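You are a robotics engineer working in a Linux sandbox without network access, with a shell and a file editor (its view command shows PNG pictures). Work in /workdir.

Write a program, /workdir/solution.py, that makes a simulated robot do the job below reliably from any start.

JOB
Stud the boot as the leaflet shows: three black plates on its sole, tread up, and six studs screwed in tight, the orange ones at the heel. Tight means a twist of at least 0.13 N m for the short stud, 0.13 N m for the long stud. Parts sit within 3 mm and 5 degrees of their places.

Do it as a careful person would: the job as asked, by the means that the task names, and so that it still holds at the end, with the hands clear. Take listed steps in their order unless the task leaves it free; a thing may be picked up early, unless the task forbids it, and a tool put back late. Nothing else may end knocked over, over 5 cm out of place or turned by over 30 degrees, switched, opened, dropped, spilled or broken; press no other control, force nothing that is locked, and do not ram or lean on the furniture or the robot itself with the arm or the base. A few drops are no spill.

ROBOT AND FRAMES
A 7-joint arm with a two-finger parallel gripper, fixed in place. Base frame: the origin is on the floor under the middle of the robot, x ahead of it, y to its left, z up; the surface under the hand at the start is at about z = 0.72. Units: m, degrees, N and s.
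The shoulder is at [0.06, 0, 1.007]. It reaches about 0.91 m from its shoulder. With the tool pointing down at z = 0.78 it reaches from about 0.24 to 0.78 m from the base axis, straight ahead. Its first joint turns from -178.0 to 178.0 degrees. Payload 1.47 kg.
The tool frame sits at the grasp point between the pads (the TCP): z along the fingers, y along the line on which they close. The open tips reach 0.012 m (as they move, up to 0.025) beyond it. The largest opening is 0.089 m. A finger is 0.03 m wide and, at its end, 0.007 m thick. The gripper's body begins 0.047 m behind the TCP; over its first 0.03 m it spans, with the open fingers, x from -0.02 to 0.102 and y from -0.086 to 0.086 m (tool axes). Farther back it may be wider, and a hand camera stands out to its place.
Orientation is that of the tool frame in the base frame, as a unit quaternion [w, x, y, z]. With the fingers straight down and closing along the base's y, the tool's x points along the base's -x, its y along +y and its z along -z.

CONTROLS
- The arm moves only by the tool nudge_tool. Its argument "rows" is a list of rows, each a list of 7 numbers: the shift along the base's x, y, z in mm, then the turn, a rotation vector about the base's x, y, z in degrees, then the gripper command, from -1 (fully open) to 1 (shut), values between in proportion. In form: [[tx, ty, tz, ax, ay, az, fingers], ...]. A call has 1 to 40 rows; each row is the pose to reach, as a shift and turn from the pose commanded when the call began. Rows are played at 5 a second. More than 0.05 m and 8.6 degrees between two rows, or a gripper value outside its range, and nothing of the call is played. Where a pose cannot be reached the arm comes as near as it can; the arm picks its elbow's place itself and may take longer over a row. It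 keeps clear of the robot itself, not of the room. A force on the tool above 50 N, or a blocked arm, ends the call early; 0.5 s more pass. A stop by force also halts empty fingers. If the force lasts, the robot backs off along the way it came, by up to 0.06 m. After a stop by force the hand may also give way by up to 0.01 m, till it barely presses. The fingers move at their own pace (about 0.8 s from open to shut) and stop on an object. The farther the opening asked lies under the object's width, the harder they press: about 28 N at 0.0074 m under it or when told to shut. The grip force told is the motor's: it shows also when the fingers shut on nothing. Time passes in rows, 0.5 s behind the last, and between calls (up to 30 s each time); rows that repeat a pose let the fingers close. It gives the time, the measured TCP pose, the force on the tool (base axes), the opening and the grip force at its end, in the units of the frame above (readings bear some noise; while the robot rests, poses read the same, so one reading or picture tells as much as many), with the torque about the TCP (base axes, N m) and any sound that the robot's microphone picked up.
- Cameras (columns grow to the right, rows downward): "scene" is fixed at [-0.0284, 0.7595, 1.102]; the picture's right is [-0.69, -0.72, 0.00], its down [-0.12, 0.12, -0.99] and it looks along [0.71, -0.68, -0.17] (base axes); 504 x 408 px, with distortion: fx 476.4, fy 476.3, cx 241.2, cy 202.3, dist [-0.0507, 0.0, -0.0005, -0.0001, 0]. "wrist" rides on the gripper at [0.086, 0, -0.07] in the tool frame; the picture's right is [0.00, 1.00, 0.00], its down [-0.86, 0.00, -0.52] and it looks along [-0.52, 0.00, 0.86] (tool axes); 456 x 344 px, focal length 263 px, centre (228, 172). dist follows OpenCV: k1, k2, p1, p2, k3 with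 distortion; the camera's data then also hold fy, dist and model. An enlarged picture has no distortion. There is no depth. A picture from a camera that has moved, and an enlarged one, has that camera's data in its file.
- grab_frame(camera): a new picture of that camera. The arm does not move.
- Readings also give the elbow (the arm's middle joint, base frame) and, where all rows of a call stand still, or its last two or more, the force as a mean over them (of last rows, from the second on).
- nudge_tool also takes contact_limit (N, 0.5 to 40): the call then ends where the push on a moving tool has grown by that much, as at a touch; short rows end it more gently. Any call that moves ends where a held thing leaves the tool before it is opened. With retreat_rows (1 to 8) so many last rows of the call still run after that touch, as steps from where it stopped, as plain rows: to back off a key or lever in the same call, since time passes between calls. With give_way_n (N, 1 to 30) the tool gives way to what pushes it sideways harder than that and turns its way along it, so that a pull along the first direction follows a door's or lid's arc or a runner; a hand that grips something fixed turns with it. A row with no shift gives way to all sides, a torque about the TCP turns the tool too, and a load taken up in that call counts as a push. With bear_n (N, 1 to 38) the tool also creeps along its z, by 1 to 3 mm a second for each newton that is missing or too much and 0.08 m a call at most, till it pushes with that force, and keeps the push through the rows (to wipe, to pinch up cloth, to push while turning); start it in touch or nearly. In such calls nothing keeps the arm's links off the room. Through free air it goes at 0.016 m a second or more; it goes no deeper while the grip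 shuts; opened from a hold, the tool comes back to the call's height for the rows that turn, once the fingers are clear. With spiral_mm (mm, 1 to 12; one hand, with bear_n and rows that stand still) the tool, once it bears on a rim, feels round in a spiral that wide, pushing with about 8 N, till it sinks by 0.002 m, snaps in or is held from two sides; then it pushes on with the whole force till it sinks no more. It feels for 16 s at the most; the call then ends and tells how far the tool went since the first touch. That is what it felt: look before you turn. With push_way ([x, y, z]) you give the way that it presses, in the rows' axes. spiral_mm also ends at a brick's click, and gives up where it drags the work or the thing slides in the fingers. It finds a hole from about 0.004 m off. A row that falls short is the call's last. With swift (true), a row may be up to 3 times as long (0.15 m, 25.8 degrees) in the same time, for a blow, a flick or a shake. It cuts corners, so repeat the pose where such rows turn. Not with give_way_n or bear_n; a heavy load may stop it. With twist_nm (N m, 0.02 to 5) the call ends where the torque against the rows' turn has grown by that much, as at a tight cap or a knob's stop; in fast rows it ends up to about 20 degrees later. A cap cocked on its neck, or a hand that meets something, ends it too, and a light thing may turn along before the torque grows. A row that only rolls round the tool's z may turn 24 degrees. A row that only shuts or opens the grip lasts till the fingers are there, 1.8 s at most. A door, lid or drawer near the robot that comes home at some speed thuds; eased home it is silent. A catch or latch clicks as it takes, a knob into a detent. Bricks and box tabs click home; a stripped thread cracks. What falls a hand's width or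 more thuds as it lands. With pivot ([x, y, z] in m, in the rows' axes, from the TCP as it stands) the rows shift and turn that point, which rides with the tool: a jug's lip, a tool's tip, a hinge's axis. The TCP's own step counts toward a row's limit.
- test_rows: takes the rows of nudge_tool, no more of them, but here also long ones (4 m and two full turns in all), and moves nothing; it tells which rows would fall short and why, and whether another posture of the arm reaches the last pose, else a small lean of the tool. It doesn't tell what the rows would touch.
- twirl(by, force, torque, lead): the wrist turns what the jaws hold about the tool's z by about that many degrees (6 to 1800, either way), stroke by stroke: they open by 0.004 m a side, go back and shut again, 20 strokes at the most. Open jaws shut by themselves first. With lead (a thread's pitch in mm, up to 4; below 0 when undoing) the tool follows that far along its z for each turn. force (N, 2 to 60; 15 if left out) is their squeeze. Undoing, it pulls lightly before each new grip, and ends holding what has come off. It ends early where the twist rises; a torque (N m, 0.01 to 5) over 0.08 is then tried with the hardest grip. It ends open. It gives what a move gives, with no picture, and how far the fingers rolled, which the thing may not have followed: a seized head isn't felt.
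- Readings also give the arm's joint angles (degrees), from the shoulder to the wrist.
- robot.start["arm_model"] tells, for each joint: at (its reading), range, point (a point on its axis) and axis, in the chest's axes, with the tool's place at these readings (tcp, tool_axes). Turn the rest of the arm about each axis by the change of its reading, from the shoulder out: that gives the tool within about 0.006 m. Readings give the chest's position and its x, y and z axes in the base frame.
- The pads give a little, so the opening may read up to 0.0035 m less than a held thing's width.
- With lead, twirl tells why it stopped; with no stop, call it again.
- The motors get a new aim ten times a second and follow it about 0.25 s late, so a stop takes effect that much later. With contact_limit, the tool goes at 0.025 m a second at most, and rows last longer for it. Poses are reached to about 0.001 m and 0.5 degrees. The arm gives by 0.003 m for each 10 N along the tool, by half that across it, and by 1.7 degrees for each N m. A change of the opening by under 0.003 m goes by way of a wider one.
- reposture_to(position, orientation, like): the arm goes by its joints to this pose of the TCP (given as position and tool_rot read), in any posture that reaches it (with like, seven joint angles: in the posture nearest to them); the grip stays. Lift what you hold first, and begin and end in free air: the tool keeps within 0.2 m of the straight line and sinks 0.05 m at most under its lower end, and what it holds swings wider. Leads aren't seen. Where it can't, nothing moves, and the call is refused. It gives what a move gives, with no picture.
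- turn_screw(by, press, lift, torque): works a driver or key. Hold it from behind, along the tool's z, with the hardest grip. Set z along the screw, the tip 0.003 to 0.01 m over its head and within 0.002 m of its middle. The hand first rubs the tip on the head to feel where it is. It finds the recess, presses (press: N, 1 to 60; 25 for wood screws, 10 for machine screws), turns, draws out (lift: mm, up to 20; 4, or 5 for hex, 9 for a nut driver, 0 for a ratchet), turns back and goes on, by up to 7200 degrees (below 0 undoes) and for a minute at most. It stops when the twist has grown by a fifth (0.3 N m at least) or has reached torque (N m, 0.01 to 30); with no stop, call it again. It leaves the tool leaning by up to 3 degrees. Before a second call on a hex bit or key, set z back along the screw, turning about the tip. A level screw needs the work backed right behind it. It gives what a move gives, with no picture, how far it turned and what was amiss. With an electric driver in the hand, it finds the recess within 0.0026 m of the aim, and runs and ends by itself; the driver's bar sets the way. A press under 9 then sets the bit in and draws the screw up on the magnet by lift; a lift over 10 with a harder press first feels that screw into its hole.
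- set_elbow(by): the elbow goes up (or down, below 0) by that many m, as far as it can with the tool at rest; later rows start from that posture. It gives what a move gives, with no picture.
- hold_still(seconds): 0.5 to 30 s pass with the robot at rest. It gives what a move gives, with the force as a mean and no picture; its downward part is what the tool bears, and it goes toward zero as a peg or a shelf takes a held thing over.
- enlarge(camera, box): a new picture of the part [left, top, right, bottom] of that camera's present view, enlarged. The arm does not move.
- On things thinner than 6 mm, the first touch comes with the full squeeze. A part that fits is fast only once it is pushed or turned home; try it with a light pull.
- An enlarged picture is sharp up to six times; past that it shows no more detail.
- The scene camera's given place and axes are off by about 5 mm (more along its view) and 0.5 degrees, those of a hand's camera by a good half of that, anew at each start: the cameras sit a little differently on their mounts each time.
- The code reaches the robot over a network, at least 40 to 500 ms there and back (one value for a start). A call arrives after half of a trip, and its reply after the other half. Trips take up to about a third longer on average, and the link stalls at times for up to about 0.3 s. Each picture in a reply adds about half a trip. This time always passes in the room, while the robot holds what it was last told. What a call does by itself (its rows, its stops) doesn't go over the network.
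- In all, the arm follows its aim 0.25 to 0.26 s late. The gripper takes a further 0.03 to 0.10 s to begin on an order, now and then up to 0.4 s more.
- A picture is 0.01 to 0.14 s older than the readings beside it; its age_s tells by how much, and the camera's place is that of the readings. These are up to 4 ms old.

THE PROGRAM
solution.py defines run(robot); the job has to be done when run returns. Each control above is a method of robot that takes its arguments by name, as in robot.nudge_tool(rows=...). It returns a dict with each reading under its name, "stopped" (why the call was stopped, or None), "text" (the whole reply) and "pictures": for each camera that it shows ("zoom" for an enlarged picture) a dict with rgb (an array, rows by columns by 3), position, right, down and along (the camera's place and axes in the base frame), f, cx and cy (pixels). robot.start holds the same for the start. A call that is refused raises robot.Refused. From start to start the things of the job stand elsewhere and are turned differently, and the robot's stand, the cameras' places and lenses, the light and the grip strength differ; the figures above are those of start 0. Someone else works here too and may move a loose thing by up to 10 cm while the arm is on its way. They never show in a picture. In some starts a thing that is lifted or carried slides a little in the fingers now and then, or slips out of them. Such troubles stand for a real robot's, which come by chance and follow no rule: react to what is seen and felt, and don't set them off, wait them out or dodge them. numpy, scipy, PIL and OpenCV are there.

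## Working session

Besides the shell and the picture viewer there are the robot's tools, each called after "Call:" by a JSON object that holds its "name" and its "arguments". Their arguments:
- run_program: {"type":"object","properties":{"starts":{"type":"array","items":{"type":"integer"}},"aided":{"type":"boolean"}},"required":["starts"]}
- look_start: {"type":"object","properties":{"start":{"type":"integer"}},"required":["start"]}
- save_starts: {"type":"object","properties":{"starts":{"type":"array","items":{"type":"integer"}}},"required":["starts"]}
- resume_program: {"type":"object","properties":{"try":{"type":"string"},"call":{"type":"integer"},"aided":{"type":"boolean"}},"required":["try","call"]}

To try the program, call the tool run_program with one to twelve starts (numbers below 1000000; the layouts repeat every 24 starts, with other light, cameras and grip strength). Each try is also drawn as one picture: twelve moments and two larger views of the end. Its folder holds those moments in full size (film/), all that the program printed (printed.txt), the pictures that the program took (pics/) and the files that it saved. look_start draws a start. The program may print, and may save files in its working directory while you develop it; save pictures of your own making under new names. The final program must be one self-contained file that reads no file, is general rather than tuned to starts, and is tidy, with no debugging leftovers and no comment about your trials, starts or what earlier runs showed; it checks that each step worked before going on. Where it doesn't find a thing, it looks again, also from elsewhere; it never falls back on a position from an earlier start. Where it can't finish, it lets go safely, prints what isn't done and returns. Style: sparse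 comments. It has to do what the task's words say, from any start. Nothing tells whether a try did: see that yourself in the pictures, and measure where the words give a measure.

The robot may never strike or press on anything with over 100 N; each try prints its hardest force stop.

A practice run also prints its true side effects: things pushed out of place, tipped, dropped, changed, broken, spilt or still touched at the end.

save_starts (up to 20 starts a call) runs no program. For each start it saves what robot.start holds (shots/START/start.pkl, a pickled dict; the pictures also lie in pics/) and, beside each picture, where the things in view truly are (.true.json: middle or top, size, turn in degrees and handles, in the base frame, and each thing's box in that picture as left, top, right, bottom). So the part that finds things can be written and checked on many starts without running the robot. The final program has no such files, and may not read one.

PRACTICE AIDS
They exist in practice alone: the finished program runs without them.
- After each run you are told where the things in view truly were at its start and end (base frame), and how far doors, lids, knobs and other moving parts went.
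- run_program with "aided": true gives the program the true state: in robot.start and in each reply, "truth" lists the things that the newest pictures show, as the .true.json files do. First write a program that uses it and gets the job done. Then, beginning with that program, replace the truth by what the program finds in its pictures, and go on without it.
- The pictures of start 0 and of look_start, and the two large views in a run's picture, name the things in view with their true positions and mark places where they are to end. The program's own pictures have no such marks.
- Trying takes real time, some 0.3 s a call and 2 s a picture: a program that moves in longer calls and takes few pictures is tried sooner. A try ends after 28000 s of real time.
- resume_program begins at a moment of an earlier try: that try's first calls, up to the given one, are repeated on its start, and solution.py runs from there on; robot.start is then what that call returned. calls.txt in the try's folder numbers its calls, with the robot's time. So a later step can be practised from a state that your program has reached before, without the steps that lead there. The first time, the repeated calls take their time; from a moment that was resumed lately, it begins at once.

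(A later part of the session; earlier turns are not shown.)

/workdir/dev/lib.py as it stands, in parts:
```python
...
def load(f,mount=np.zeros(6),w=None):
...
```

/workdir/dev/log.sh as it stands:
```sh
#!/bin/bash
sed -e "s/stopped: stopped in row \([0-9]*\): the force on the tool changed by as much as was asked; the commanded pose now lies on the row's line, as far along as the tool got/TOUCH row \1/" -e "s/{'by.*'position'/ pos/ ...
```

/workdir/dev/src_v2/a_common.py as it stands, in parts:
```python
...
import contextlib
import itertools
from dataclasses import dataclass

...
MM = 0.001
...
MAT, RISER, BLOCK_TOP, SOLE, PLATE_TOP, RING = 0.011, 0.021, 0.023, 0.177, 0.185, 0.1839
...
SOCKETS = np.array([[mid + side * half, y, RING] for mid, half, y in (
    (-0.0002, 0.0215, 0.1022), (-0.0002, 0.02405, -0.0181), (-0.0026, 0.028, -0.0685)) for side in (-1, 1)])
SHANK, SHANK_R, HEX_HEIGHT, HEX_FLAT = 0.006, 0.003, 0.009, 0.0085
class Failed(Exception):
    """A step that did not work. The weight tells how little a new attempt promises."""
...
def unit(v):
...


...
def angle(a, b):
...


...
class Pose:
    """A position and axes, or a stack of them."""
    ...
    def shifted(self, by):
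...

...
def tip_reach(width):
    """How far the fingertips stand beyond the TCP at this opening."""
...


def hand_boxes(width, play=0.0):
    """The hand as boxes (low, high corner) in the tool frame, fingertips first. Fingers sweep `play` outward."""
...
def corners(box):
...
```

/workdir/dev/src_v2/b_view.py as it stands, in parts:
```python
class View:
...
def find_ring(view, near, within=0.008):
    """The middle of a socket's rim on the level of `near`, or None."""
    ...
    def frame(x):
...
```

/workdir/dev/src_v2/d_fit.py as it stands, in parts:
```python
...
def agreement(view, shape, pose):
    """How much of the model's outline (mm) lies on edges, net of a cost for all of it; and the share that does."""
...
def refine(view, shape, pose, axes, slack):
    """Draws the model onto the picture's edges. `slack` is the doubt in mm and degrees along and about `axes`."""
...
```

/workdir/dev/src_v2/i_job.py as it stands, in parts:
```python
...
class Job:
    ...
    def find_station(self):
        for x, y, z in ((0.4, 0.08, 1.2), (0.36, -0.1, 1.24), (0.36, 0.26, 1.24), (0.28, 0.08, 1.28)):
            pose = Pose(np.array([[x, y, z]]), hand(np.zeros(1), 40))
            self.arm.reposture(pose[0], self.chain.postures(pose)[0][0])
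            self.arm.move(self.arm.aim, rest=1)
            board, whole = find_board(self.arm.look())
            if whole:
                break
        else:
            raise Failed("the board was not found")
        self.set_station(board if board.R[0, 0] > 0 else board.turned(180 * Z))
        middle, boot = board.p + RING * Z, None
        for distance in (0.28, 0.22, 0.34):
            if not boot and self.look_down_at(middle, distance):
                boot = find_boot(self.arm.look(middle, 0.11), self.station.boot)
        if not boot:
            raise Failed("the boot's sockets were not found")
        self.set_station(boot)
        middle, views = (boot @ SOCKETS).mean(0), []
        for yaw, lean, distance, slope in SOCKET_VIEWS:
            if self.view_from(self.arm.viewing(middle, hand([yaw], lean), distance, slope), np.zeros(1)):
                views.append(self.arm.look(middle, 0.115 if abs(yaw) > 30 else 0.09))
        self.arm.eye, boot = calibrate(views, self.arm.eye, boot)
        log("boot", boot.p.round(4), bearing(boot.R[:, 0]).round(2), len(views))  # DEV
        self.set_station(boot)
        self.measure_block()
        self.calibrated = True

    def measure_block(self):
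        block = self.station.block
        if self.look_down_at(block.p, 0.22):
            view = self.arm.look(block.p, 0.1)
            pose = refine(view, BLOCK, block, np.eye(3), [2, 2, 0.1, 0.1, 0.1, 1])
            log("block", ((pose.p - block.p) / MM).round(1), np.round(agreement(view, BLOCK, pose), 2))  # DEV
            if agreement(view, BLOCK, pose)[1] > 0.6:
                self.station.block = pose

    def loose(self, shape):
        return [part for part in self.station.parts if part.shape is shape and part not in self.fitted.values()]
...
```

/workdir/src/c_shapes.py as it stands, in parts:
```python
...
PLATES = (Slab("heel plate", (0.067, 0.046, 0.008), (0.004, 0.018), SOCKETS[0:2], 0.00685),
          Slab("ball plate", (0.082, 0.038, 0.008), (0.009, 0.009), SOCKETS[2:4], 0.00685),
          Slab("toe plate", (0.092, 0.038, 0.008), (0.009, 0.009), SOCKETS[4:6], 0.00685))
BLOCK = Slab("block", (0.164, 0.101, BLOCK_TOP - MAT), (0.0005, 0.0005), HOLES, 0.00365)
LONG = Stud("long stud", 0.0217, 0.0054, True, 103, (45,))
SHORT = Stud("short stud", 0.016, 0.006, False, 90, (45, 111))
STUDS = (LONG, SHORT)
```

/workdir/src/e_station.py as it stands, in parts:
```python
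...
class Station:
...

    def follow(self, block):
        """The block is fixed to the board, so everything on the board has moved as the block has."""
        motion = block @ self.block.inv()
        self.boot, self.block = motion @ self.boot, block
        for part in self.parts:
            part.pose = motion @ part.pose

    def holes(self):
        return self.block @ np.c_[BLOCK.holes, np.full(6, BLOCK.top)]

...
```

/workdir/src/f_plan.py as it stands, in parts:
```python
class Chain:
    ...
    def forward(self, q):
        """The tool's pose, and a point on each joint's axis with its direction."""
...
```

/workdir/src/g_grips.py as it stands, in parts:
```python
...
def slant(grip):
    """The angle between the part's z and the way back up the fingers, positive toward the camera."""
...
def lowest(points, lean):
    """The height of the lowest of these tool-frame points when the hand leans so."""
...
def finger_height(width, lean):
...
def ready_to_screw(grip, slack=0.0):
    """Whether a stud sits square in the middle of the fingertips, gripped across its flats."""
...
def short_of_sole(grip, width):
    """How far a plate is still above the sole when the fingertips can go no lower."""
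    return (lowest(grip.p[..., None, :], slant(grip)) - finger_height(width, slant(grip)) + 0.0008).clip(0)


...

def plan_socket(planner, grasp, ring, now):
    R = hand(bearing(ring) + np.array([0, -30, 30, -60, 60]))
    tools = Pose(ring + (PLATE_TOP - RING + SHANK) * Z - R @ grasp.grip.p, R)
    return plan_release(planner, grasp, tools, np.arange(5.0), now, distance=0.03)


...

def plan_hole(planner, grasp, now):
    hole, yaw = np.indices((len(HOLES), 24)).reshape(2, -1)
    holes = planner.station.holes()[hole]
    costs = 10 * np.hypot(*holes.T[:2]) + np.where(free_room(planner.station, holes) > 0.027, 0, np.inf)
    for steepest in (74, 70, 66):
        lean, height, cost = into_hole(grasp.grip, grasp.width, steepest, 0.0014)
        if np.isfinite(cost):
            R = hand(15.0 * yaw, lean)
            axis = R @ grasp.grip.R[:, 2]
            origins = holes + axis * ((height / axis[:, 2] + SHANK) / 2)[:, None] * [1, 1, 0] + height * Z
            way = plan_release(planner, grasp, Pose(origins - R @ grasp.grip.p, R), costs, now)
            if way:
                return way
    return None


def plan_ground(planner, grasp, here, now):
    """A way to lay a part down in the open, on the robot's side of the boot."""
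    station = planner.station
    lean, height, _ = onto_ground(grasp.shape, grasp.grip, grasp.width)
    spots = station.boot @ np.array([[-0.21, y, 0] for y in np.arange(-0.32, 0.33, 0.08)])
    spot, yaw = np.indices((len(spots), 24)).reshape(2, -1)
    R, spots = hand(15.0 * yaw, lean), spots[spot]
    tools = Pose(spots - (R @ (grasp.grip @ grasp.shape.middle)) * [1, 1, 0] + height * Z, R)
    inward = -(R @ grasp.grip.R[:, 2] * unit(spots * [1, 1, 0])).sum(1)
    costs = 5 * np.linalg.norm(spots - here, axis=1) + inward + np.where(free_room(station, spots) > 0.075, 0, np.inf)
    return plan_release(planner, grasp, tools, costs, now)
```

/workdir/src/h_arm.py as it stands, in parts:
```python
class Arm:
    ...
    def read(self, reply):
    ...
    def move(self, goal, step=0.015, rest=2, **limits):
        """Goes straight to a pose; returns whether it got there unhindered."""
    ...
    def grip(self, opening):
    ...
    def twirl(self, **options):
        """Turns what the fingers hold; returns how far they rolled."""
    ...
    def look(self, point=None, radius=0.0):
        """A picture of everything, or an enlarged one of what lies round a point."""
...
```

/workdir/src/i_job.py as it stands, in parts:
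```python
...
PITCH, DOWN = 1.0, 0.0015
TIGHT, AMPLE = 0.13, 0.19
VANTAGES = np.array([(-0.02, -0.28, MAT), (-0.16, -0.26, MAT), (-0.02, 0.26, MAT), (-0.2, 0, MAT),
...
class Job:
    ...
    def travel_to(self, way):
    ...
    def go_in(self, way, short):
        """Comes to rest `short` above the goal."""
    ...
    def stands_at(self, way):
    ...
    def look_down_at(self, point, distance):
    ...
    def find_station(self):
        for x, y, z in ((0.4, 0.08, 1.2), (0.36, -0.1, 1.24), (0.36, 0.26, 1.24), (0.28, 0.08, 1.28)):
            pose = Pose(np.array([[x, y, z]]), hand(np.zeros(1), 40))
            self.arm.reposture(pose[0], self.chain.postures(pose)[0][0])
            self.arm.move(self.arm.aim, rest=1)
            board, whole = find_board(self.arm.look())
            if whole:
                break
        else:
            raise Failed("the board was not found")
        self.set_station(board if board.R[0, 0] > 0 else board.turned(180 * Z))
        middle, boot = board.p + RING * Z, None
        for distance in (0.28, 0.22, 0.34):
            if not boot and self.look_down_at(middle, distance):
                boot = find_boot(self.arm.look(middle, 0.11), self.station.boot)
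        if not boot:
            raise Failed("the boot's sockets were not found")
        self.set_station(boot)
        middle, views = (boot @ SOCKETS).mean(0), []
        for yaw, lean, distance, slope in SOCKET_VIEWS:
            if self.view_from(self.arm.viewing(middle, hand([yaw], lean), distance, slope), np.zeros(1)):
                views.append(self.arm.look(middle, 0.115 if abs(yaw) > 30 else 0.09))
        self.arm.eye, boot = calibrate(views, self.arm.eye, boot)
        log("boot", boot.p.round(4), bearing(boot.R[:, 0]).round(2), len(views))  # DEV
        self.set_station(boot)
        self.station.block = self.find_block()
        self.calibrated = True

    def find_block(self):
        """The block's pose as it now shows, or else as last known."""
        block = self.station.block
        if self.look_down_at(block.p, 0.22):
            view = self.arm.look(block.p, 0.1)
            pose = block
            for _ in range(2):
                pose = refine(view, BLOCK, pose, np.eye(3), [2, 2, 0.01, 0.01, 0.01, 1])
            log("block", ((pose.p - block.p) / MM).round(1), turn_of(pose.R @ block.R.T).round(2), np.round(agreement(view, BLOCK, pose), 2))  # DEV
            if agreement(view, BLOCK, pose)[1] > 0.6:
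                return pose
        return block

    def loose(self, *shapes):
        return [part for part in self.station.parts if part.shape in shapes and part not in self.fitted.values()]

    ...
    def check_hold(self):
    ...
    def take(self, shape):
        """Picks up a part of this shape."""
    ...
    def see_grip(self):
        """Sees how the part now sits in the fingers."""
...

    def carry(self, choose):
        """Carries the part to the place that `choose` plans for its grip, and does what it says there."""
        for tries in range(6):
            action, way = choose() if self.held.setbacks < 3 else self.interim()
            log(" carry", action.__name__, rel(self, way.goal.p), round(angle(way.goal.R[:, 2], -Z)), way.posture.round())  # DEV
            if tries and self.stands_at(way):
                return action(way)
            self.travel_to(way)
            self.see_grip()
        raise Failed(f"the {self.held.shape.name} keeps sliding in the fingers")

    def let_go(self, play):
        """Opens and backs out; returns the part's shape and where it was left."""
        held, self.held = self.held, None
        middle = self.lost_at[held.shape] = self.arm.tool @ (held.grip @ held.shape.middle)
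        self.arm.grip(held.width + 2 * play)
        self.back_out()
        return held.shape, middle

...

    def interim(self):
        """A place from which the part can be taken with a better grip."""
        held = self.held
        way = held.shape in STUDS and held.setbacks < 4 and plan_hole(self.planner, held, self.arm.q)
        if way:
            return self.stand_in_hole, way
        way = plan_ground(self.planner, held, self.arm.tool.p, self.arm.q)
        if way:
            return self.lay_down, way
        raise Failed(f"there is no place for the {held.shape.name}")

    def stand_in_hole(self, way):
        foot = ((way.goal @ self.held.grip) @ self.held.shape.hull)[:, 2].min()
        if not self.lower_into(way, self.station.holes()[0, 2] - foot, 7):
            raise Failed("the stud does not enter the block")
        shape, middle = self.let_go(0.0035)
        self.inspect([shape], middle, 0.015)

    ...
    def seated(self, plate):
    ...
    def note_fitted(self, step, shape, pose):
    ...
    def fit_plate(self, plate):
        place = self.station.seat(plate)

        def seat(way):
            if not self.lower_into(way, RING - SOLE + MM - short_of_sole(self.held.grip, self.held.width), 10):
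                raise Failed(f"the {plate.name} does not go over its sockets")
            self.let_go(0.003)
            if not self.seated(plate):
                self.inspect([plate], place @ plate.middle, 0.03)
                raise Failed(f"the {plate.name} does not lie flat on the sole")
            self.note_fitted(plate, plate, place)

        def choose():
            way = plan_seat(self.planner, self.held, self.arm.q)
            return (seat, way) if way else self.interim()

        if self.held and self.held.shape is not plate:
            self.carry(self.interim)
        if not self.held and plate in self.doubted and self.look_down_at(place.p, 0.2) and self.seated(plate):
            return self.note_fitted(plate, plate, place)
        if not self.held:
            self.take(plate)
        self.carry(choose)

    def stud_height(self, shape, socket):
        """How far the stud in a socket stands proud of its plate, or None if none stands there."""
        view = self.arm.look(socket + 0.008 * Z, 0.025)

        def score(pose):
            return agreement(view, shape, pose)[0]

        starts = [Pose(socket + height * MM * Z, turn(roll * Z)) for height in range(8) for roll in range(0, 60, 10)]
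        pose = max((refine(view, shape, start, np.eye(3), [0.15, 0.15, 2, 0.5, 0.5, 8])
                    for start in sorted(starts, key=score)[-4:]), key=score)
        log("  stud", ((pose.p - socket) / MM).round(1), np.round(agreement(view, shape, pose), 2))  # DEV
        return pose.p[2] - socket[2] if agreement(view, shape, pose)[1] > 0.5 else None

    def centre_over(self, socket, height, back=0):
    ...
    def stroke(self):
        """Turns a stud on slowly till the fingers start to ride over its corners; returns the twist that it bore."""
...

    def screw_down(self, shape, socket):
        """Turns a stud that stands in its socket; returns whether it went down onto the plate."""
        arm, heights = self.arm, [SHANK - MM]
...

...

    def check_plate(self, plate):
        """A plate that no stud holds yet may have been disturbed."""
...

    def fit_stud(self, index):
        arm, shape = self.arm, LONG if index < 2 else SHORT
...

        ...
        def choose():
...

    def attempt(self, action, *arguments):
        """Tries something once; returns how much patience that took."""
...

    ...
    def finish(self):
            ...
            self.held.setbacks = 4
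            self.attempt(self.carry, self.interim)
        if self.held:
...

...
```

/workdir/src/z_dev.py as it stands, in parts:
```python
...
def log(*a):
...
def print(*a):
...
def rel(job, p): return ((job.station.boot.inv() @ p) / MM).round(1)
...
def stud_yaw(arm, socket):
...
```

```bash
cd /workdir; for d in runs/018_*; do echo == $d; bash dev/log.sh $d | grep -B7 -A2 " felt " | grep -E "grasp |at grasp|in hand|carry|lowered|felt|seated|inspect|TOUCH" | cut -c1-130; done
```

```text
== runs/018_start48
== runs/018_start49
[ 131 #22] in hand [ 0.1 0. -0.1] [ 0.1 -0.1 0. ] [110.99 0.7 ] 0.0379
[ 131 #22] carry seat [ 3.5 -17.8 204.2] 10 [10. 26. -0. 82. 1. 82. 10.]
[ 138 #22] stopped: stopped in row 7: TOUCHe [-0.7, -0.8, -0.8]
[ 138 #22] lowered [-0.1 -0.3 5.3] of 6.1
[ 142 #22] felt [-0.9 0.1 -0.8]
[ 146 #23] seated? ball plate [-0.2 0.1 -0.2] [ 0.1 -0.1 0.2] [166.58 0.75]
[ 146 #23] grasp toe plate t0 [-74.2 239.9 25. ] cost 1.2 w38 play 4.5 slant 0 lean 0 z -1.5 [ 37. 33. -0. 97. 0. 50. -51.]
[ 166 #25] in hand [-0.4 -0. 0.3] [-0.6 -0.5 -0.2] [175.14 0.85] 0.0379
[ 166 #25] carry seat [ -2.4 -68.7 202. ] 1 [ 5. 14. -0. 100. 1. 65. 5.]
[ 174 #26] in hand [ 0.1 -0. -0.3] [-0.4 0.3 -0. ] [164.82 0.82] 0.0379
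[ 174 #26] carry seat [ -2.4 -68.9 201.9] 1 [ 5. 14. -0. 100. 1. 66. 5.]
[ 181 #26] lowered [-0.1 0. 4.5] of 5.7
[ 198 #26] felt [-0.7 -0.5 -1.2]
[ 204 #27] seated? toe plate [-0.4 0.1 -0.4] [ 1.6 -0.2 0.2] [207.73 0.82]
[ 209 #29] inspect [ 111.9 -193.6 19. ] ('long stud', 0, [ 111.8, -194.6, 24.8]), 3)
== runs/018_start50
== runs/018_start51
[ 256 #37] in hand [ 0. -0. 0.] [ 0.2 0.3 -0.2] [48.67 0.73] 0.0168
[ 256 #37] carry stand_in_hole [ -50.3 -272.8 49.9] 4 [ -7. 17. -0. 123. 7. 38. -73.]
[ 264 #37] stopped: stopped in row 5: TOUCHe [-0.7, 0.2, -0.2]
[ 264 #37] lowered [0.2 0.4 4.7] of 4.8
[ 269 #37] felt [-1. -1.6 -1. ]
[ 274 #38] inspect [ -51. -273.7 31.1] ('long stud', 0, [ -50.4, -272.8, 30.8]), 32)
[ 274 #38] grasp long stud t0 [ -50.4 -272.8 30.8] cost 1.1 w17 play 4.5 slant 0 lean 0 z 1.0 [ -6. 17. 0. 121. -0. 41. -68.]
[ 581 #50] in hand [-0.1 0.1 -0. ] [-0.7 -0.1 0.7] [40.16 0.65] 0.0168
[ 581 #50] carry stand_in_hole [ -48.9 -209.4 49.2] 1 [ 0. 18. -0. 123. 1. 38. -31.]
[ 589 #50] stopped: stopped in row 4: TOUCHe [0.2, -1.4, 0.2]
[ 589 #50] lowered [1.7 0.9 5.5] of 5.8
[ 595 #50] felt [-1.7 0.1 -0.7]
[ 600 #51] inspect [ -51.7 -210. 30.3] ('long stud', 0, [ -51. , -209.5, 30.8]), 0)
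[ 600 #51] grasp long stud t0 [ -51. -209.5 30.8] cost 0.6 w17 play 4.5 slant 0 lean 0 z 1.0 [ -0. 16. -1. 123. 0. 40. -31.]
== runs/018_start52
[ 180 #25] carry seat [ 1.5 -18.1 203.7] 4 [ 0. 18. 0. 93. -0. 73. 0.]
[ 187 #26] in hand [ 0.1 0. -0.1] [0.1 0.1 0. ] [150.52 0.82] 0.0378
[ 187 #26] carry seat [ 1.4 -18.1 203.6] 5 [ 0. 19. 0. 93. -0. 73. 0.]
[ 194 #26] stopped: stopped in row 7: TOUCHe [0.2, -0.1, 0.4]
[ 194 #26] lowered [-0.2 0.2 6.1] of 7.9
[ 212 #26] felt [-0.2 -0.1 -0.1]
[ 218 #27] seated? ball plate [-0.1 0. -0.1] [-0.2 -0.3 -0.3] [195.28 0.82]
[ 218 #27] grasp toe plate t0 [-75.3 240.2 25. ] cost 1.2 w38 play 4.5 slant 0 lean 0 z -1.5 [ 29. 24. -0. 112. 0. 44. -59.]
== runs/018_start53
== runs/018_start54
[ 197 #31] in hand [ 0.2 0. -0.3] [-0.1 0.3 -0.1] [174.69 0.85] 0.0383
[ 197 #31] carry seat [ -1.7 -69.1 201.8] 1 [-5. 15. -0. 99. 1. 66. -6.]
[ 207 #31] stopped: stopped in row 8: TOUCHe [-0.6, -1.0, 0.9]
[ 207 #31] lowered [ 0.3 -0.1 6.8] of 7.1
[ 210 #31] felt [-0.7 -0.6 -0.4]
[ 214 #32] seated? toe plate [-0.5 -0.2 -0.5] [ 1.5 -0.2 -0. ] [218.74 0.85]
[ 220 #34] inspect [ 154.9 -234. 19. ] ('long stud', 103, [ 164.5, -234.6, 8.5]), 167)
[ 1387 #92] in hand [ 0.1 -0. -0. ] [ 0.1 0.1 -0.2] [74.68 0.82] 0.0192
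[ 1387 #92] carry stand_in_hole [ -54.9 -207.7 53.2] 20 [-22. 38. -0. 87. 3. 75. 7.]
[ 1397 #92] stopped: stopped in row 5: TOUCHe [-0.3, 0.6, 1.0]
[ 1397 #92] lowered [0.9 0.9 5.3] of 5.8
[ 1399 #92] felt [ 0.5 1.3 -0.3]
[ 1404 #93] inspect [ -49.6 -208.9 27.8] ('short stud', 0, [ -49.1, -209.2, 28. ]), 31)
[ 1404 #93] grasp short stud t0 [ -49.1 -209.2 28. ] cost 1.5 w17 play 4.5 slant 0 lean 0 z 1.0 [-22. 23. -0. 113. 0. 44. -23.]
== runs/018_start55
[ 67 #17] carry seat [ 3.3 102.2 202.3] 5 [ 7. 20. -0. 90. 0. 74. 7.]
[ 72 #18] in hand [ 0.1 -0.1 -0. ] [0.2 0.3 0.1] [134.51 0.78] 0.046
[ 72 #18] carry seat [ 3.3 102.2 202.3] 5 [ 7. 21. -0. 90. 0. 75. 7.]
[ 81 #18] lowered [ 0.8 -0.3 5.5] of 5.7
[ 83 #18] felt [-0. -0.1 -0.7]
[ 87 #19] seated? heel plate [-0.4 -0.2 -0.1] [ 0.1 0. -0.1] [160.91 0.74]
[ 87 #19] grasp ball plate t1 [ 84.2 238.1 25. ] cost 1.2 w38 play 4.5 slant 0 lean 1 z -1.5 [ 18. 48. -0. 71. 0. 61. -72.]
== runs/018_start56
[ 1081 #71] in hand [ 0. -0.2 -0. ] [ 0.3 0. -0.4] [52.64 0.79] 0.0166
[ 1081 #71] carry stand_in_hole [ -50.4 -210. 53.2] 25 [-12. 37. -0. 90. 1. 78. 2.]
[ 1087 #72] in hand [ 0. -0. 0.] [ 0. -0. 0.] [56.63 0.83] 0.0166
[ 1087 #72] carry stand_in_hole [ -50.4 -210. 53.2] 25 [-12. 37. -0. 90. 1. 78. 2.]
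[ 1099 #72] lowered [-0.7 0.6 1.4] of 2.9
[ 1116 #72] felt [-1.8 1.5 -1.2]
[ 1122 #73] inspect [ -51.4 -208.6 30. ] ('short stud', 0, [ -50.3, -209.2, 28. ]), 15)
[ 1122 #73] grasp short stud t0 [ -50.3 -209.2 28. ] cost 1.5 w17 play 4.5 slant 0 lean 0 z 1.0 [-12. 18. -0. 121. 0. 41. 3.]
[ 1808 #105] in hand [-0. -0.1 0. ] [-0. -0.5 -0. ] [54.87 0.77] 0.0173
[ 1808 #105] carry stand_in_hole [ -48. -210.6 53.4] 35 [-12. 47. -0. 74. 2. 94. 2.]
[ 1819 #105] stopped: stopped in row 3: TOUCHe [-0.9, -0.1, 0.5]
[ 1819 #105] lowered [-0.6 -0.1 5.9] of 4.9
[ 1826 #105] felt [ 2.4 -1.1 -0.4]
[ 1831 #106] inspect [ -48.4 -210.8 28.9] ('short stud', 0, [ -49.9, -210.5, 28. ]), 14)
[ 1831 #106] grasp short stud t0 [ -49.9 -210.5 28. ] cost 1.6 w17 play 4.5 slant 0 lean 0 z 1.0 [-12. 18. -0. 120. 0. 41. 3.]
== runs/018_start57
[ 106 #21] in hand [ 0.2 -0.2 0.1] [ 0.4 0.6 -0.1] [244.27 0.91] 0.0819
[ 106 #21] carry seat [ -0.3 -13.6 197.8] 24 [ 29. 33. -0. 74. -21. 86. 123.]
[ 112 #22] in hand [-0.2 -0. 0.1] [-0.1 -0.8 -0. ] [243.12 0.91] 0.0819
[ 112 #22] carry seat [ -0.4 -13.5 197.9] 25 [ 30. 33. -0. 73. -22. 87. 124.]
[ 121 #22] lowered [0.7 0.8 4.2] of 5.9
[ 138 #22] felt [ 0.1 0.1 -1.2]
[ 143 #23] seated? ball plate [ 0.4 -0. -0.9] [ 0.4 -0.4 0.1] [284.4 0.94]
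[ 143 #23] grasp toe plate t0 [-75.1 239.7 25. ] cost 1.1 w38 play 4.5 slant 0 lean 0 z -1.5 [ 44. 43. 0. 81. 0. 56. 136.]
== runs/018_start58
[ 80 #17] in hand [ 0.5 -0.4 -1.9] [-0.4 0.6 -0.4] [168.12 0.84] 0.0458
[ 80 #17] carry seat [ -4.3 101.7 203.3] 9 [32. 25. 0. 86. -5. 60. 35.]
[ 86 #18] in hand [ 0.1 0. -0.2] [-0.1 0.4 0. ] [172.34 0.86] 0.0458
[ 86 #18] carry seat [ -4.1 101.6 203.2] 9 [32. 25. 0. 86. -5. 61. 35.]
[ 93 #18] lowered [ 0.3 -0. 1.6] of 4.1
[ 110 #18] felt [ 1.1 0.4 -0.7]
[ 116 #19] seated? heel plate [ 0.1 -0.1 0.1] [ 0.1 -0.5 -0.2] [221.22 0.87]
[ 116 #19] grasp ball plate t0 [ 86.2 238.1 25. ] cost 3.7 w82 play 4.5 slant 25 lean 25 z 4.1 [ 40. 69. 1. 43. -22. 51. 51.]
[ 1011 #67] in hand [-0. -0. 0.] [-0.1 0. -0. ] [74.67 0.81] 0.0196
[ 1011 #67] carry stand_in_hole [ -60.4 -210.3 50.1] 5 [ 1. 19. -0. 119. 0. 47. 1.]
[ 1021 #67] stopped: stopped in row 4: TOUCHe [-0.7, 1.4, 0.5]
[ 1021 #67] lowered [-0.2 -1.1 5.5] of 5.6
[ 1027 #67] felt [-0.9 1.9 -0.2]
[ 1031 #68] inspect [ -51.1 -208.6 28.3] ('short stud', 0, [ -50.8, -209.2, 28. ]), 0)
[ 1031 #68] grasp short stud t0 [ -50.8 -209.2 28. ] cost 1.5 w17 play 4.5 slant 0 lean 0 z 1.0 [ -0. 17. -0. 123. 0. 40. -31.]
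[ 1637 #96] in hand [-0.2 -0. -0. ] [-0.1 -0.4 0.1] [73.01 0.78] 0.0195
[ 1637 #96] carry stand_in_hole [ -42.9 -223. 46.6] 74 [ -20. 67. -0. 59. 43. 116. -145.]
[ 1646 #96] stopped: stopped in row 6: TOUCHe [-0.4, 0.6, 1.0]
[ 1646 #96] lowered [ 0.6 -1.1 4.2] of 4.5
[ 1656 #96] felt [ 0.8 0.5 -0.9]
[ 1660 #97] inspect [ -50.8 -208. 29.2] ('short stud', 0, [ -49.9, -208.9, 28. ]), -1)
[ 1660 #97] grasp short stud t0 [ -49.9 -208.9 28. ] cost 1.6 w17 play 4.5 slant 0 lean 0 z 1.0 [ -0. 17. -0. 123. 0. 40. -150.]
== runs/018_start59
[ 285 #41] in hand [ 0. 0. -0.] [ 0. -0.2 -0.1] [57.49 0.76] 0.0168
[ 285 #41] carry stand_in_hole [ -42.8 -217.6 50. ] 0 [-25. 37. -0. 93. -0. 50. 20.]
[ 293 #41] stopped: stopped in row 6: TOUCHe [-0.7, 0.8, 0.3]
[ 293 #41] lowered [-0.5 -0.2 4.2] of 5.8
[ 296 #41] felt [-1.2 0. -1.3]
[ 301 #42] inspect [ -51.5 -210.1 29.8] ('long stud', 0, [ -50.7, -210.7, 30.8]), 47)
[ 301 #42] grasp long stud t0 [ -50.7 -210.7 30.8] cost 1.6 w17 play 4.5 slant 0 lean 0 z 1.0 [-25. 34. -0. 95. 0. 51. -42.]
```

```bash
cd /workdir; cat runs/018_*/log.txt | grep " ring " | sed 's/.*ring//' | tr -d '[]' | awk '{printf "(%s %s) ", $1,$2}'; echo; cat runs/018_*/log.txt | grep " block " | sed 's/.*block//' | tr -d '[]' | awk '{printf "(%s %s %s %s) ", $1,$2,$6,$8}'; echo;  cat runs/018_*/log.txt | grep " touch " | sed "s/.*array(\[\([^]]*\)\].*/\1/" | awk -F, '{printf "(%s %s) ", $1,$2}'; echo; cat runs/018_*/log.txt | grep "seated?" | awk '{print $(NF)}' | tr -d ']' | sort | head -5
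```

```text
(0.05 -0.15) (0.52 0.09) (0.69 -0.01) (0.46 -0.09) (-0.4 0.6) (-0.76 0.05) (0.16 0.11) (0.02 -0.17) (-0.24 -0.2) (-0.63 -0.08) (-0.69 0.43) (-1.33 -0.5) (-0.03 0.08) (0.69 0.47) (0.59 0.35) (0.2 0.26) (-0.29 0.21) (-0.58 0.13) (-0.05 0.22) (-0.62 0.2) (-0.66 -0.08) (-1.22 0.19) (-1.09 0.37) (-0.79 -0.24) (-0.17 0.42) (0.5 0.6) (-0.02 0.37) (-0.54 0.51) (-0.3 0.62) (-0.92 -0.46) (0.19 0.11) (0.8 0.39) (1.76 0.68) (1.63 0.36) (0.92 0.48) (0.74 0.28) (-0.59 0.4) (-0.07 0.04) (-0.96 0.16) (-1.23 0.47) (-0.9 0.16) (-0.64 0.09) (0.08 0.35) (1.19 0.36) (0.99 0.23) (0.53 0.24) (1.79 -0.31) (1.25 -0.44) (-0.12 0.35) (0.05 0.81) (-0.47 0.77) (-1.42 0.98) (-1.65 1.22) (-2.22 0.67) (-0.05 0.1) (0.54 0.2) (-0.7 -0.38) (-0.47 -0.26) (-1.08 0.15) (-0.85 -0.51) (0.12 0.02) (0.75 -0.11) (0.33 0.36) (-0.19 -0.12) (-0.23 0.26) (-0.54 -0.94) (-0.27 -0.02) (1.07 0.02) (-0.18 0.29) (-0.21 -0.01) (-0.49 0.14) (-0.58 -0.21) 
(-0.1 -0.2 0.12 0.83) (-0.4 -0.1 -0. 0.81) (-0.2 0.2 0.05 0.8) (-0.1 -0.1 -0.03 0.8) (0.2 -0.2 -0.02 0.86) (-0.1 0.1 -0.08 0.85) (0.2 0.2 0.02 0.86) (-0.7 -0.2 -0. 0.82) (-0.2 0.2 -0.04 0.84) (-0.3 -0.1 0.03 0.84) (0. -0.2 -0.02 0.84) (-0.3 0.1 0.12 0.84) (-0.1 0.3 -0.02 0.84) (-0.3 -0.2 -0.02 0.83) (-0. -0. 0. 0.8) (-0.2 -0.2 0.1 0.75) (0. 0.3 -0.05 0.77) (-0.2 -0.2 0.01 0.77) (0.2 0.1 -0.08 0.81) (-0.1 -0.2 -0.04 0.85) (0.1 0.2 0.06 0.88) (0. -0.1 0.07 0.77) (-0.1 0. -0.1 0.78) (-0.1 0.1 0. 0.77) (-0. -0.3 -0.03 0.8) (-0.2 0. -0.01 0.85) (-0. 0.4 0.08 0.85) (-0.1 -0.1 -0.02 0.83) (0.2 0.4 0.09 0.83) (-0.1 -0.4 0. 0.81) (-0.2 0.3 0. 0.82) (0. -0.4 -0.05 0.85) (-0.3 0.2 0.03 0.83) (0.2 0.3 -0.06 0.87) (-0.2 -0.4 0.03 0.84) (0. 0.1 0.01 0.74) (-0.6 -0.1 0.03 0.77) (-0.5 -0.2 0.12 0.75) (-0. 0.2 -0.06 0.81) (0.1 0.2 -0.02 0.86) (-0.1 -0.4 -0.12 0.86) (0.4 0.1 0.05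 0.86) (-0.1 -0.1 -0.03 0.84) (-0.4 0.2 0.12 0.84) (-0.1 0.1 -0.08 0.86) (-0.2 -0.1 -0.01 0.84) (-0.2 -0.1 -0.06 0.85) (0. 0. 0.15 0.84) (-0.3 0.2 0.01 0.86) (-0.1 0.1 -0.04 0.79) (-0.2 -0.2 0.11 0.78) (-0.2 0.2 0.04 0.8) (-0.1 -0.2 -0. 0.78) (0.2 0.2 -0.06 0.85) (-0.2 -0.4 -0.03 0.83) (0. 0.3 -0.01 0.84) (0.2 0.1 -0. 0.87) (-0. -0.4 -0.03 0.85) (-0.1 0.7 0.11 0.84) (-0. -0.5 -0.17 0.85) (-0.1 0.3 0.09 0.85) (-0. 0.1 -0.03 0.86) (-0.3 -0.1 0.05 0.86) (-0.1 -0.1 0. 0.83) (-0.2 0.1 0.06 0.82) (0.4 0.3 -0.01 0.82) (-0.5 -0. -0.02 0.84) (-0. -0.2 -0.07 0.85) (-0.4 0.2 0.12 0.86) (0.2 -0.2 -0.05 0.89) (-0.4 -0.2 -0.04 0.85) (-0.3 0.2 -0.01 0.85) (-0.1 -0.3 0.05 0.84) (-0.2 0.3 -0.04 0.86) (-0.1 -0. 0.07 0.85) (0.2 0.4 -0.01 0.87) (-0.2 -0.2 -0.11 0.86) (-0.2 -0.2 -0.07 0.84) (-0.3 0. 0.14 0.83) (-0. -0.1 -0.06 0.86) (-0.1 -0.1 0.02 0.85) (-0. 0.1 -0.02 0.84) (-0. 0.2 0.02 0.86) (-0. -0.1 0. 0.84) 
( 0.3  -0.3) ( 0.2  -0.4) ( 0.1  -0.1) ( 0.2   0. ) ( 0.2  -0. ) ( 0.4   0.5) ( 0.7  -0.4) ( 0.7  -0.4) ( 0.7   0.1) ( 0.9  -0. ) (-0.1   0.1) ( 0.6   0.4) (-0.6  -0.6) (-0.5   0.2) (-0.2  -0.7) ( 0.3  -0.4) (-0.2  -0.1) ( 0.    0.2) ( 0.8  -0.6) (-0.1  -0.5) ( 0.8  -0.2) ( 0.2  -0.1) (-0.3  -0.1) (-0.3   0.3) ( 0.5  -0.6) (-0.1  -0.3) ( 0.3  -0.1) ( 0.5   0.2) ( 0.2   0.2) ( 0.4   0. ) ( 0.1  -0.4) ( 0.3  -0.5) (-0.1  -0.2) (-0.3  -0.1) (-0.3   0. ) (-0.4  -0.4) ( 1.1  -0.9) ( 0.6   0.2) ( 0.7  -0.7) ( 1.   -0.9) ( 0.1  -0.1) ( 0.3  -0. ) ( 0.4  -0.7) ( 0.2   0.5) ( 0.2  -0.2) ( 1.6  -1.1) ( 0.3  -0.3) ( 0.9   0.1) ( 0.6   0.2) ( 0.3   0.2) ( 0.2  -0.2) ( 0.4   0.2) ( 0.6  -0.1) ( 0.1  -0.6) ( 0.7   0.4) ( 0.7   0.2) ( 0.9  -0.2) ( 0.   -0.3) (-0.1  -0.2) ( 0.4   0.4) ( 0.6  -0.4) ( 0.2  -0.5) ( 0.2  -0.3) ( 0.7  -0.2) ( 0.3   0. ) ( 0.4   0.6) ( 0.9  -0.5) (-0.4   0.4) ( 0.8  -0.4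) ( 0.9  -0. ) ( 0.5   0.3) (-0.3  -0.6) 


0.71
0.72
0.72
```

```bash
cd /workdir; python3 - <<'EOF'
import re,glob,numpy as np
for d in sorted(glob.glob('runs/018_*')):
    s=open(d+'/log.txt').read()
    st=[np.array(x.split(),float) for x in re.findall(r"stroke \[([^\]]*)\]",s)]
    print(d[-2:],' | '.join(' '.join(f"{np.convolve(t,np.full(4,.25),'valid').max():.2f}({len(t)})" for t in st[i:i+3]) for i in range(0,len(st),3)))
EOF
for d in runs/015_start3[68] runs/015_start4[0-3] runs/018_start5[3-8]; do python3 - $d <<'EOF'
import sys,pickle,glob
d=sys.argv[1]; out=[]
for f in sorted(glob.glob(d+'/v*.pkl')):
    t=pickle.load(open(f,'rb')).get('truth') or []
    b=[(x['centre'],x['yaw']) for x in t if x['name'].startswith('boot on')]
    if b and (not out or out[-1]!=b[0]): out.append(b[0])
print(d,out[0],out[-1])
EOF
done
```

```text
48 0.43(15) 0.34(7) 0.42(11) | 0.38(15) 0.36(7) 0.36(5) | 0.35(14) 0.33(7) 0.37(8) | 0.33(11) 0.37(9) 0.32(8) | 0.31(15) 0.32(8) 0.29(6) | 0.34(11) 0.28(11) 0.32(8)
49 0.40(12) 0.35(10) 0.36(5) | 0.33(15) 0.38(7) 0.38(7) | 0.34(12) 0.31(8) 0.33(7) | 0.34(12) 0.37(10) 0.33(5) | 0.31(13) 0.32(8) 0.33(8) | 0.28(12) 0.31(12) 0.30(5)
50 0.32(12) 0.28(8) 0.33(7) | 0.27(12) 0.27(7) 0.32(8) | 0.28(9) 0.28(7) 0.32(7) | 0.27(9) 0.26(7) 0.27(7) | 0.23(9) 0.28(6) 0.26(9) | 0.28(9) 0.26(8) 0.27(8)
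51 0.34(14) 0.30(7) 0.32(8) | 0.30(13) 0.32(7) 0.34(8) | 0.27(10) 0.27(8) 0.33(8) | 0.29(10) 0.29(8) 0.30(8) | 0.28(15) 0.28(8) 0.34(10) | 0.31(7) 0.27(11) 0.29(7)
52 0.36(15) 0.35(8) 0.38(7) | 0.34(15) 0.37(7) 0.35(5) | 0.31(10) 0.35(8) 0.35(8) | 0.30(11) 0.28(8) 0.35(7) | 0.27(14) 0.31(9) 0.29(8) | 0.27(12) 0.29(7) 0.31(7)
53 0.35(13) 0.37(10) 0.40(7) | 0.37(16) 0.40(7) 0.37(5) | 0.35(10) 0.32(9) 0.32(8) | 0.34(12) 0.32(7) 0.29(4) | 0.32(19) 0.33(5) 0.33(8) | 0.30(14) 0.31(8) 0.34(8)
54 0.35(16) 0.39(8) 0.32(7) | 0.36(15) 0.40(11) 0.37(6) | 0.32(12) 0.33(8) 0.34(5) | 0.31(14) 0.32(5) 0.32(5) | 0.31(13) 0.32(8) 0.29(8) | 0.30(14) 0.29(8) 0.33(6)
55 0.30(12) 0.36(8) 0.29(4) | 0.30(10) 0.30(9) 0.30(7) | 0.27(6) 0.28(9) 0.28(7) | 0.23(9) 0.29(5) 0.26(7) | 0.22(11) 0.22(9) 0.26(8) | 0.26(11) 0.24(5) 0.25(10)
56 0.29(11) 0.29(8) 0.27(7) | 0.26(14) 0.29(4) 0.27(6) | 0.28(7) 0.23(7) 0.28(9) | 0.24(9) 0.23(8) 0.27(5) | 0.23(9) 0.25(8) 0.27(8) | 0.22(7) 0.25(10) 0.26(8)
57 0.30(13) 0.34(7) 0.35(7) | 0.29(12) 0.35(10) 0.32(7) | 0.24(11) 0.31(7) 0.32(7) | 0.33(10) 0.28(7) 0.29(7) | 0.26(11) 0.30(8) 0.26(7) | 0.29(9) 0.27(5) 0.27(8)
58 0.30(12) 0.38(11) 0.33(7) | 0.36(14) 0.33(5) 0.33(10) | 0.30(12) 0.35(8) 0.32(8) | 0.28(10) 0.34(9) 0.33(5) | 0.31(12) 0.33(8) 0.28(5) | 0.29(10) 0.28(8) 0.31(8)
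59 0.38(13) 0.40(10) 0.41(8) | 0.33(14) 0.33(7) 0.38(8) | 0.29(11) 0.30(8) 0.35(7) | 0.33(11) 0.35(7) 0.32(8) | 0.30(15) 0.30(9) 0.32(8) | 0.27(9) 0.33(11) 0.29(9)
runs/015_start36 ([0.605, 0.12, 0.818], -90.0) ([0.605, 0.12, 0.818], -90.0)
runs/015_start38 ([0.605, 0.22, 0.818], -90.0) ([0.605, 0.22, 0.818], -90.0)
runs/015_start40 ([0.605, 0.22, 0.818], -90.0) ([0.605, 0.22, 0.818], -90.0)
runs/015_start41 ([0.605, 0.02, 0.818], -90.0) ([0.605, 0.02, 0.818], -90.0)
runs/015_start42 ([0.605, 0.22, 0.818], -90.0) ([0.605, 0.22, 0.818], -90.0)
runs/015_start43 ([0.605, 0.22, 0.818], -90.0) ([0.605, 0.22, 0.818], -90.0)
runs/018_start53 ([0.605, -0.03, 0.818], -90.0) ([0.605, -0.03, 0.818], -91.0)
runs/018_start54 ([0.605, 0.02, 0.818], -90.0) ([0.603, 0.021, 0.818], -90.0)
runs/018_start55 ([0.605, -0.03, 0.818], -90.0) ([0.606, -0.03, 0.818], -91.0)
runs/018_start56 ([0.605, 0.12, 0.818], -90.0) ([0.603, 0.122, 0.818], -91.0)
runs/018_start57 ([0.605, 0.22, 0.818], -90.0) ([0.604, 0.22, 0.818], -90.0)
runs/018_start58 ([0.605, 0.22, 0.818], -90.0) ([0.605, 0.22, 0.818], -91.0)
```

```bash
cd /workdir
python3 - <<'EOF'
p='src/i_job.py'; s=open(p).read()
def sub(a,b,cnt=1):
    global s
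    assert s.count(a)>=1,a
    s=s.replace(a,b,cnt)
def between(a,b,new):
    global s
    i=s.index(a); j=s.index(b,i) if b else len(s)
    s=s[:i]+new+s[j:]
sub("TIGHT, AMPLE = 0.13, 0.19","TIGHT, SNUG, AMPLE = 0.13, 0.2, 0.26")
sub("        self.station.block = self.find_block()\n","        self.measure_block()\n")
between('    def find_block(self):','    def loose(self','''    def measure_block(self):
        block = self.station.block
        if self.look_down_at(block.p, 0.22):
            view = self.arm.look(block.p, 0.1)
            pose = refine(view, BLOCK, block, np.eye(3), [2, 2, 0.1, 0.1, 0.1, 1])
            log("block", ((pose.p - block.p) / MM).round(1), np.round(agreement(view, BLOCK, pose), 2))  # DEV
            if agreement(view, BLOCK, pose)[1] > 0.6:
                self.station.block = pose

''')
between('    def carry(self, choose):','    def let_go(self','''    def carry(self, *aims):
        """Puts the part in the first place that suits its grip; failing the aims, where it can be taken anew.

        An aim is a planner for the way, what to do at its end, and how many setbacks rule it out.
        """
        held = self.held
        for plan, action, most in (*aims, (plan_hole, self.stand_in_hole, 4), (plan_ground, self.lay_down, np.inf)):
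            for tries in range(5):
                way = held.setbacks < most and plan(self.planner, held, self.arm.q)
                if not way:
                    break
                log(" carry", action.__name__, rel(self, way.goal.p), round(angle(way.goal.R[:, 2], -Z)), way.posture.round())  # DEV
                if tries and self.stands_at(way):
                    return action(way)
                self.travel_to(way)
                self.see_grip()
        raise Failed(f"there is no place for the {held.shape.name}")

''')
between('    def interim(self):','    def stand_in_hole(self','')
between('''        def choose():
            way = plan_seat''','    def stud_height(self','''        if self.held and self.held.shape is not plate:
            self.carry()
        if not self.held and plate in self.doubted and self.look_down_at(place.p, 0.2) and self.seated(plate):
            return self.note_fitted(plate, plate, place)
        if not self.held:
            self.take(plate)
        self.carry((plan_seat, seat, 3))

''')
between('    def screw_down(self','    def check_plate(self','''    def screw_in(self, shape, socket):
        """Turns a stud that stands in its socket; returns the twist that it bears, or None if it won't go down."""
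        arm, heights, twist = self.arm, [SHANK - MM], 0.0
        while twist < 0.08 and (len(heights) < 4 or heights[-1] < min(heights[:-3]) - 0.0004):
            rolled = arm.twirl(by=640, lead=PITCH, torque=SNUG)
            if arm.width < 2 * HEX_FLAT:
                raise Failed(f"the {shape.name} fell out of its socket")
            resists, seen = "torque" in arm.stopped, self.stud_height(shape, socket)
            heights.append(max(heights[-1] - rolled / 360 * PITCH * MM, 0) if seen is None else seen)
            self.centre_over(socket, max(heights[-1], MM))
            if resists and heights[-1] < DOWN:
                twist = self.stroke()
        if heights[-1] >= DOWN:
            return None
        for _ in range(2):
            if twist < AMPLE:
                self.centre_over(socket, 0, back=9)
                twist = max(twist, self.stroke())
        log("  twists", np.round([twist], 3), stud_yaw(self.arm, socket))  # DEV
        return twist

''')
between('    def fit_stud(self','    def attempt(self','''    def socket_drift(self, ring):
        """How far a socket has moved. Slight drift is left out, so that the grip doesn't walk the boot away."""
        seen = find_ring(self.arm.look(ring, 0.03), ring, 0.006)
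        log("   ring", seen is not None and ((seen - ring) / MM).round(2))  # DEV
        return 0 * Z if seen is None else unit(seen - ring) * max(np.linalg.norm(seen - ring) - 0.0005, 0)

    def fit_stud(self, index):
        arm, shape = self.arm, LONG if index < 2 else SHORT
        ring = self.station.boot @ SOCKETS[index]

        def screw(way):
            if index % 2 == 0:
                self.check_plate(PLATES[index // 2])
            drift = self.socket_drift(ring)
            way, socket = way.shifted(drift), ring + drift + (PLATE_TOP - RING) * Z
            self.go_in(way, 0.0035)
            arm.move(arm.aim.shifted((way.goal.p[2] - arm.tool.p[2] - 0.0025) * Z), 0.001, 1, contact_limit=3)
            log("   touch", ((arm.tool.p - way.goal.p) / MM).round(1), stud_yaw(arm, socket))  # DEV
            self.check_hold()
            held, self.held, self.lost_at[shape] = self.held, None, socket
            self.twists[index] = self.screw_in(shape, socket)
            if self.twists[index] is None:
                arm.twirl(by=-1800, lead=-PITCH)
                arm.grip(0)
                held.grip = Pose((tip_reach(held.width) + 0.004) * Z, held.grip.R)
                self.held, held.setbacks = held, 2
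                raise Failed(f"the {shape.name} did not screw in", 2)
            self.note_fitted(index, shape, Pose(socket, np.eye(3)))
            del self.lost_at[shape]

        if not self.held:
            self.take(shape)
        self.carry((functools.partial(plan_socket, ring=ring), screw, 3))

''')
sub("self.attempt(self.carry, self.interim)","self.attempt(self.carry)")
open(p,'w').write(s)

p='src/a_common.py'; s=open(p).read()
sub("import itertools\n","import functools\nimport itertools\n")
open(p,'w').write(s)

p='src/e_station.py'; s=open(p).read()
between("    def follow(self","    def holes(self","")
open(p,'w').write(s)

p='src/g_grips.py'; s=open(p).read()
sub('''    return (lowest(grip.p[..., None, :], slant(grip)) - finger_height(width, slant(grip)) + 0.0008).clip(0)
''','''    tips = np.concatenate([corners(box) for box in hand_boxes(width, 0.003)[:2]])
    return (0.0008 - ((tips - grip.p[..., None, :]) * grip.R[..., None, :, 2]).sum(-1).min(-1)).clip(0)
''')
sub('''def plan_socket(planner, grasp, ring, now):
''','''def plan_socket(planner, grasp, now, ring):
    if not ready_to_screw(grasp.grip, 1.0):
        return None
''')
sub('''def plan_hole(planner, grasp, now):
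''','''def plan_hole(planner, grasp, now):
    """A way to stand a stud in a free hole of the block."""
    if grasp.shape not in STUDS:
        return None
''')
sub("def plan_ground(planner, grasp, here, now):","def plan_ground(planner, grasp, now):")
sub("    station = planner.station\n    lean, height, _ = onto_ground","    station, here = planner.station, planner.chain.forward(now)[0].p\n    lean, height, _ = onto_ground")
open(p,'w').write(s)
EOF
python3 dev/build.py; cat dev/t6.py; sed -n '/def short_of_sole/,/^def outlook/p' src/g_grips.py
```

```text
1659 lines
exec(open('/workdir/dev/lib.py').read())
import json
def layout(s):
    T={}
    for f in glob.glob(f'/workdir/shots/{s}/pics/*.true.json'):
        d=json.load(open(f)); d=d if isinstance(d,list) else d.get('things',d)
        for t in d: T[(t['name'],tuple(np.round(t['centre'],3)))]=t
    T=list(T.values()); B=np.round((np.array([t for t in T if t['name']=='heel plate'][0]['centre'])-[0.005,0.245,0])/0.005)*0.005; B[2]=0.72
    st=Station(Pose(B,np.eye(3)))
    for t in T:
        c=np.array(t['centre'])
        if t['name'].endswith('plate'):
            sh=[p for p in PLATES if p.name==t['name']][0]; st.parts.append(Sighting(sh,sh.resting(c,turn((t['yaw']+90)*Z),0.741)))
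        elif t['name'].endswith('stud'):
            sh=LONG if t['name'][0]=='l' else SHORT; tilt=min(sh.tilts,key=lambda a:abs(a-t['tilt']))
            R=turn((t['yaw']+90*(0<tilt<180))*Z)@turn(tilt*Y)
            lv=min((0.72,0.731,0.737),key=lambda l:abs((sh.resting(c,R,l)@sh.middle)[2]-c[2]))
            st.parts.append(Sighting(sh,sh.resting(c,R,lv)))
    return st,Chain(pickle.load(open(f'/workdir/shots/{s}/start.pkl','rb')))
if __name__=='__main__':
  for s in map(int,sys.argv[1:]):
    st,ch=layout(s); pl=Planner(ch,st); now=np.array([0,-10,0,100,0,80,0.]); print('start',s,st.boot.p)
    for part in list(st.parts):
        t0=time.time(); g=plan_grasp(pl,part,now); t1=time.time()
        head=f'  {part.shape.name:10s} t{part.tilt:3.0f} {((part.middle-st.boot.p)*1000).round().astype(int)}'
        if g is None: print(head,'NO PLAN'); continue
        lean=angle(g.way.goal.R[:,2],-Z); keep=st.parts; st.parts=[p for p in keep if p is not part]
        r0=None
        if isinstance(part.shape,Slab): kind='seat'; w=plan_seat(pl,g,g.way.posture)
        elif ready_to_screw(g.grip): kind='socket'; w=plan_socket(pl,g,st.boot@SOCKETS[5]+0.001*Z,g.way.posture)
        else:
            kind='hole'; w=plan_hole(pl,g,g.way.posture)
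            if w is None: kind='ground' if np.isinf(into_hole(g.grip,g.width)[2]) else 'GROUND!'; w=plan_ground(pl,g,part.middle,g.way.posture)
        r=w and pl.route(g.way.posture,w.posture,g.boxes()); st.parts=keep
        r0=pl.route(now,g.way.posture,hand_boxes(g.width,g.play))
        print(head,f'c{g.cost:4.1f} w{g.width*1000:.0f} play{g.play*1000:.0f} lean{lean:3.0f} slant{slant(g.grip):4.0f}',g.way.posture.round().astype(int),r0 and len(r0),kind,w and (round(angle(w.goal.R[:,2],-Z)),w.posture.round().astype(int)),r and len(r),f'{t1-t0:.1f}s {time.time()-t1:.1f}s')
def short_of_sole(grip, width):
    """How far a plate is still above the sole when the fingertips can go no lower."""
    tips = np.concatenate([corners(box) for box in hand_boxes(width, 0.003)[:2]])
    return (0.0008 - ((tips - grip.p[..., None, :]) * grip.R[..., None, :, 2]).sum(-1).min(-1)).clip(0)


def outlook(shape, grips, width):
```

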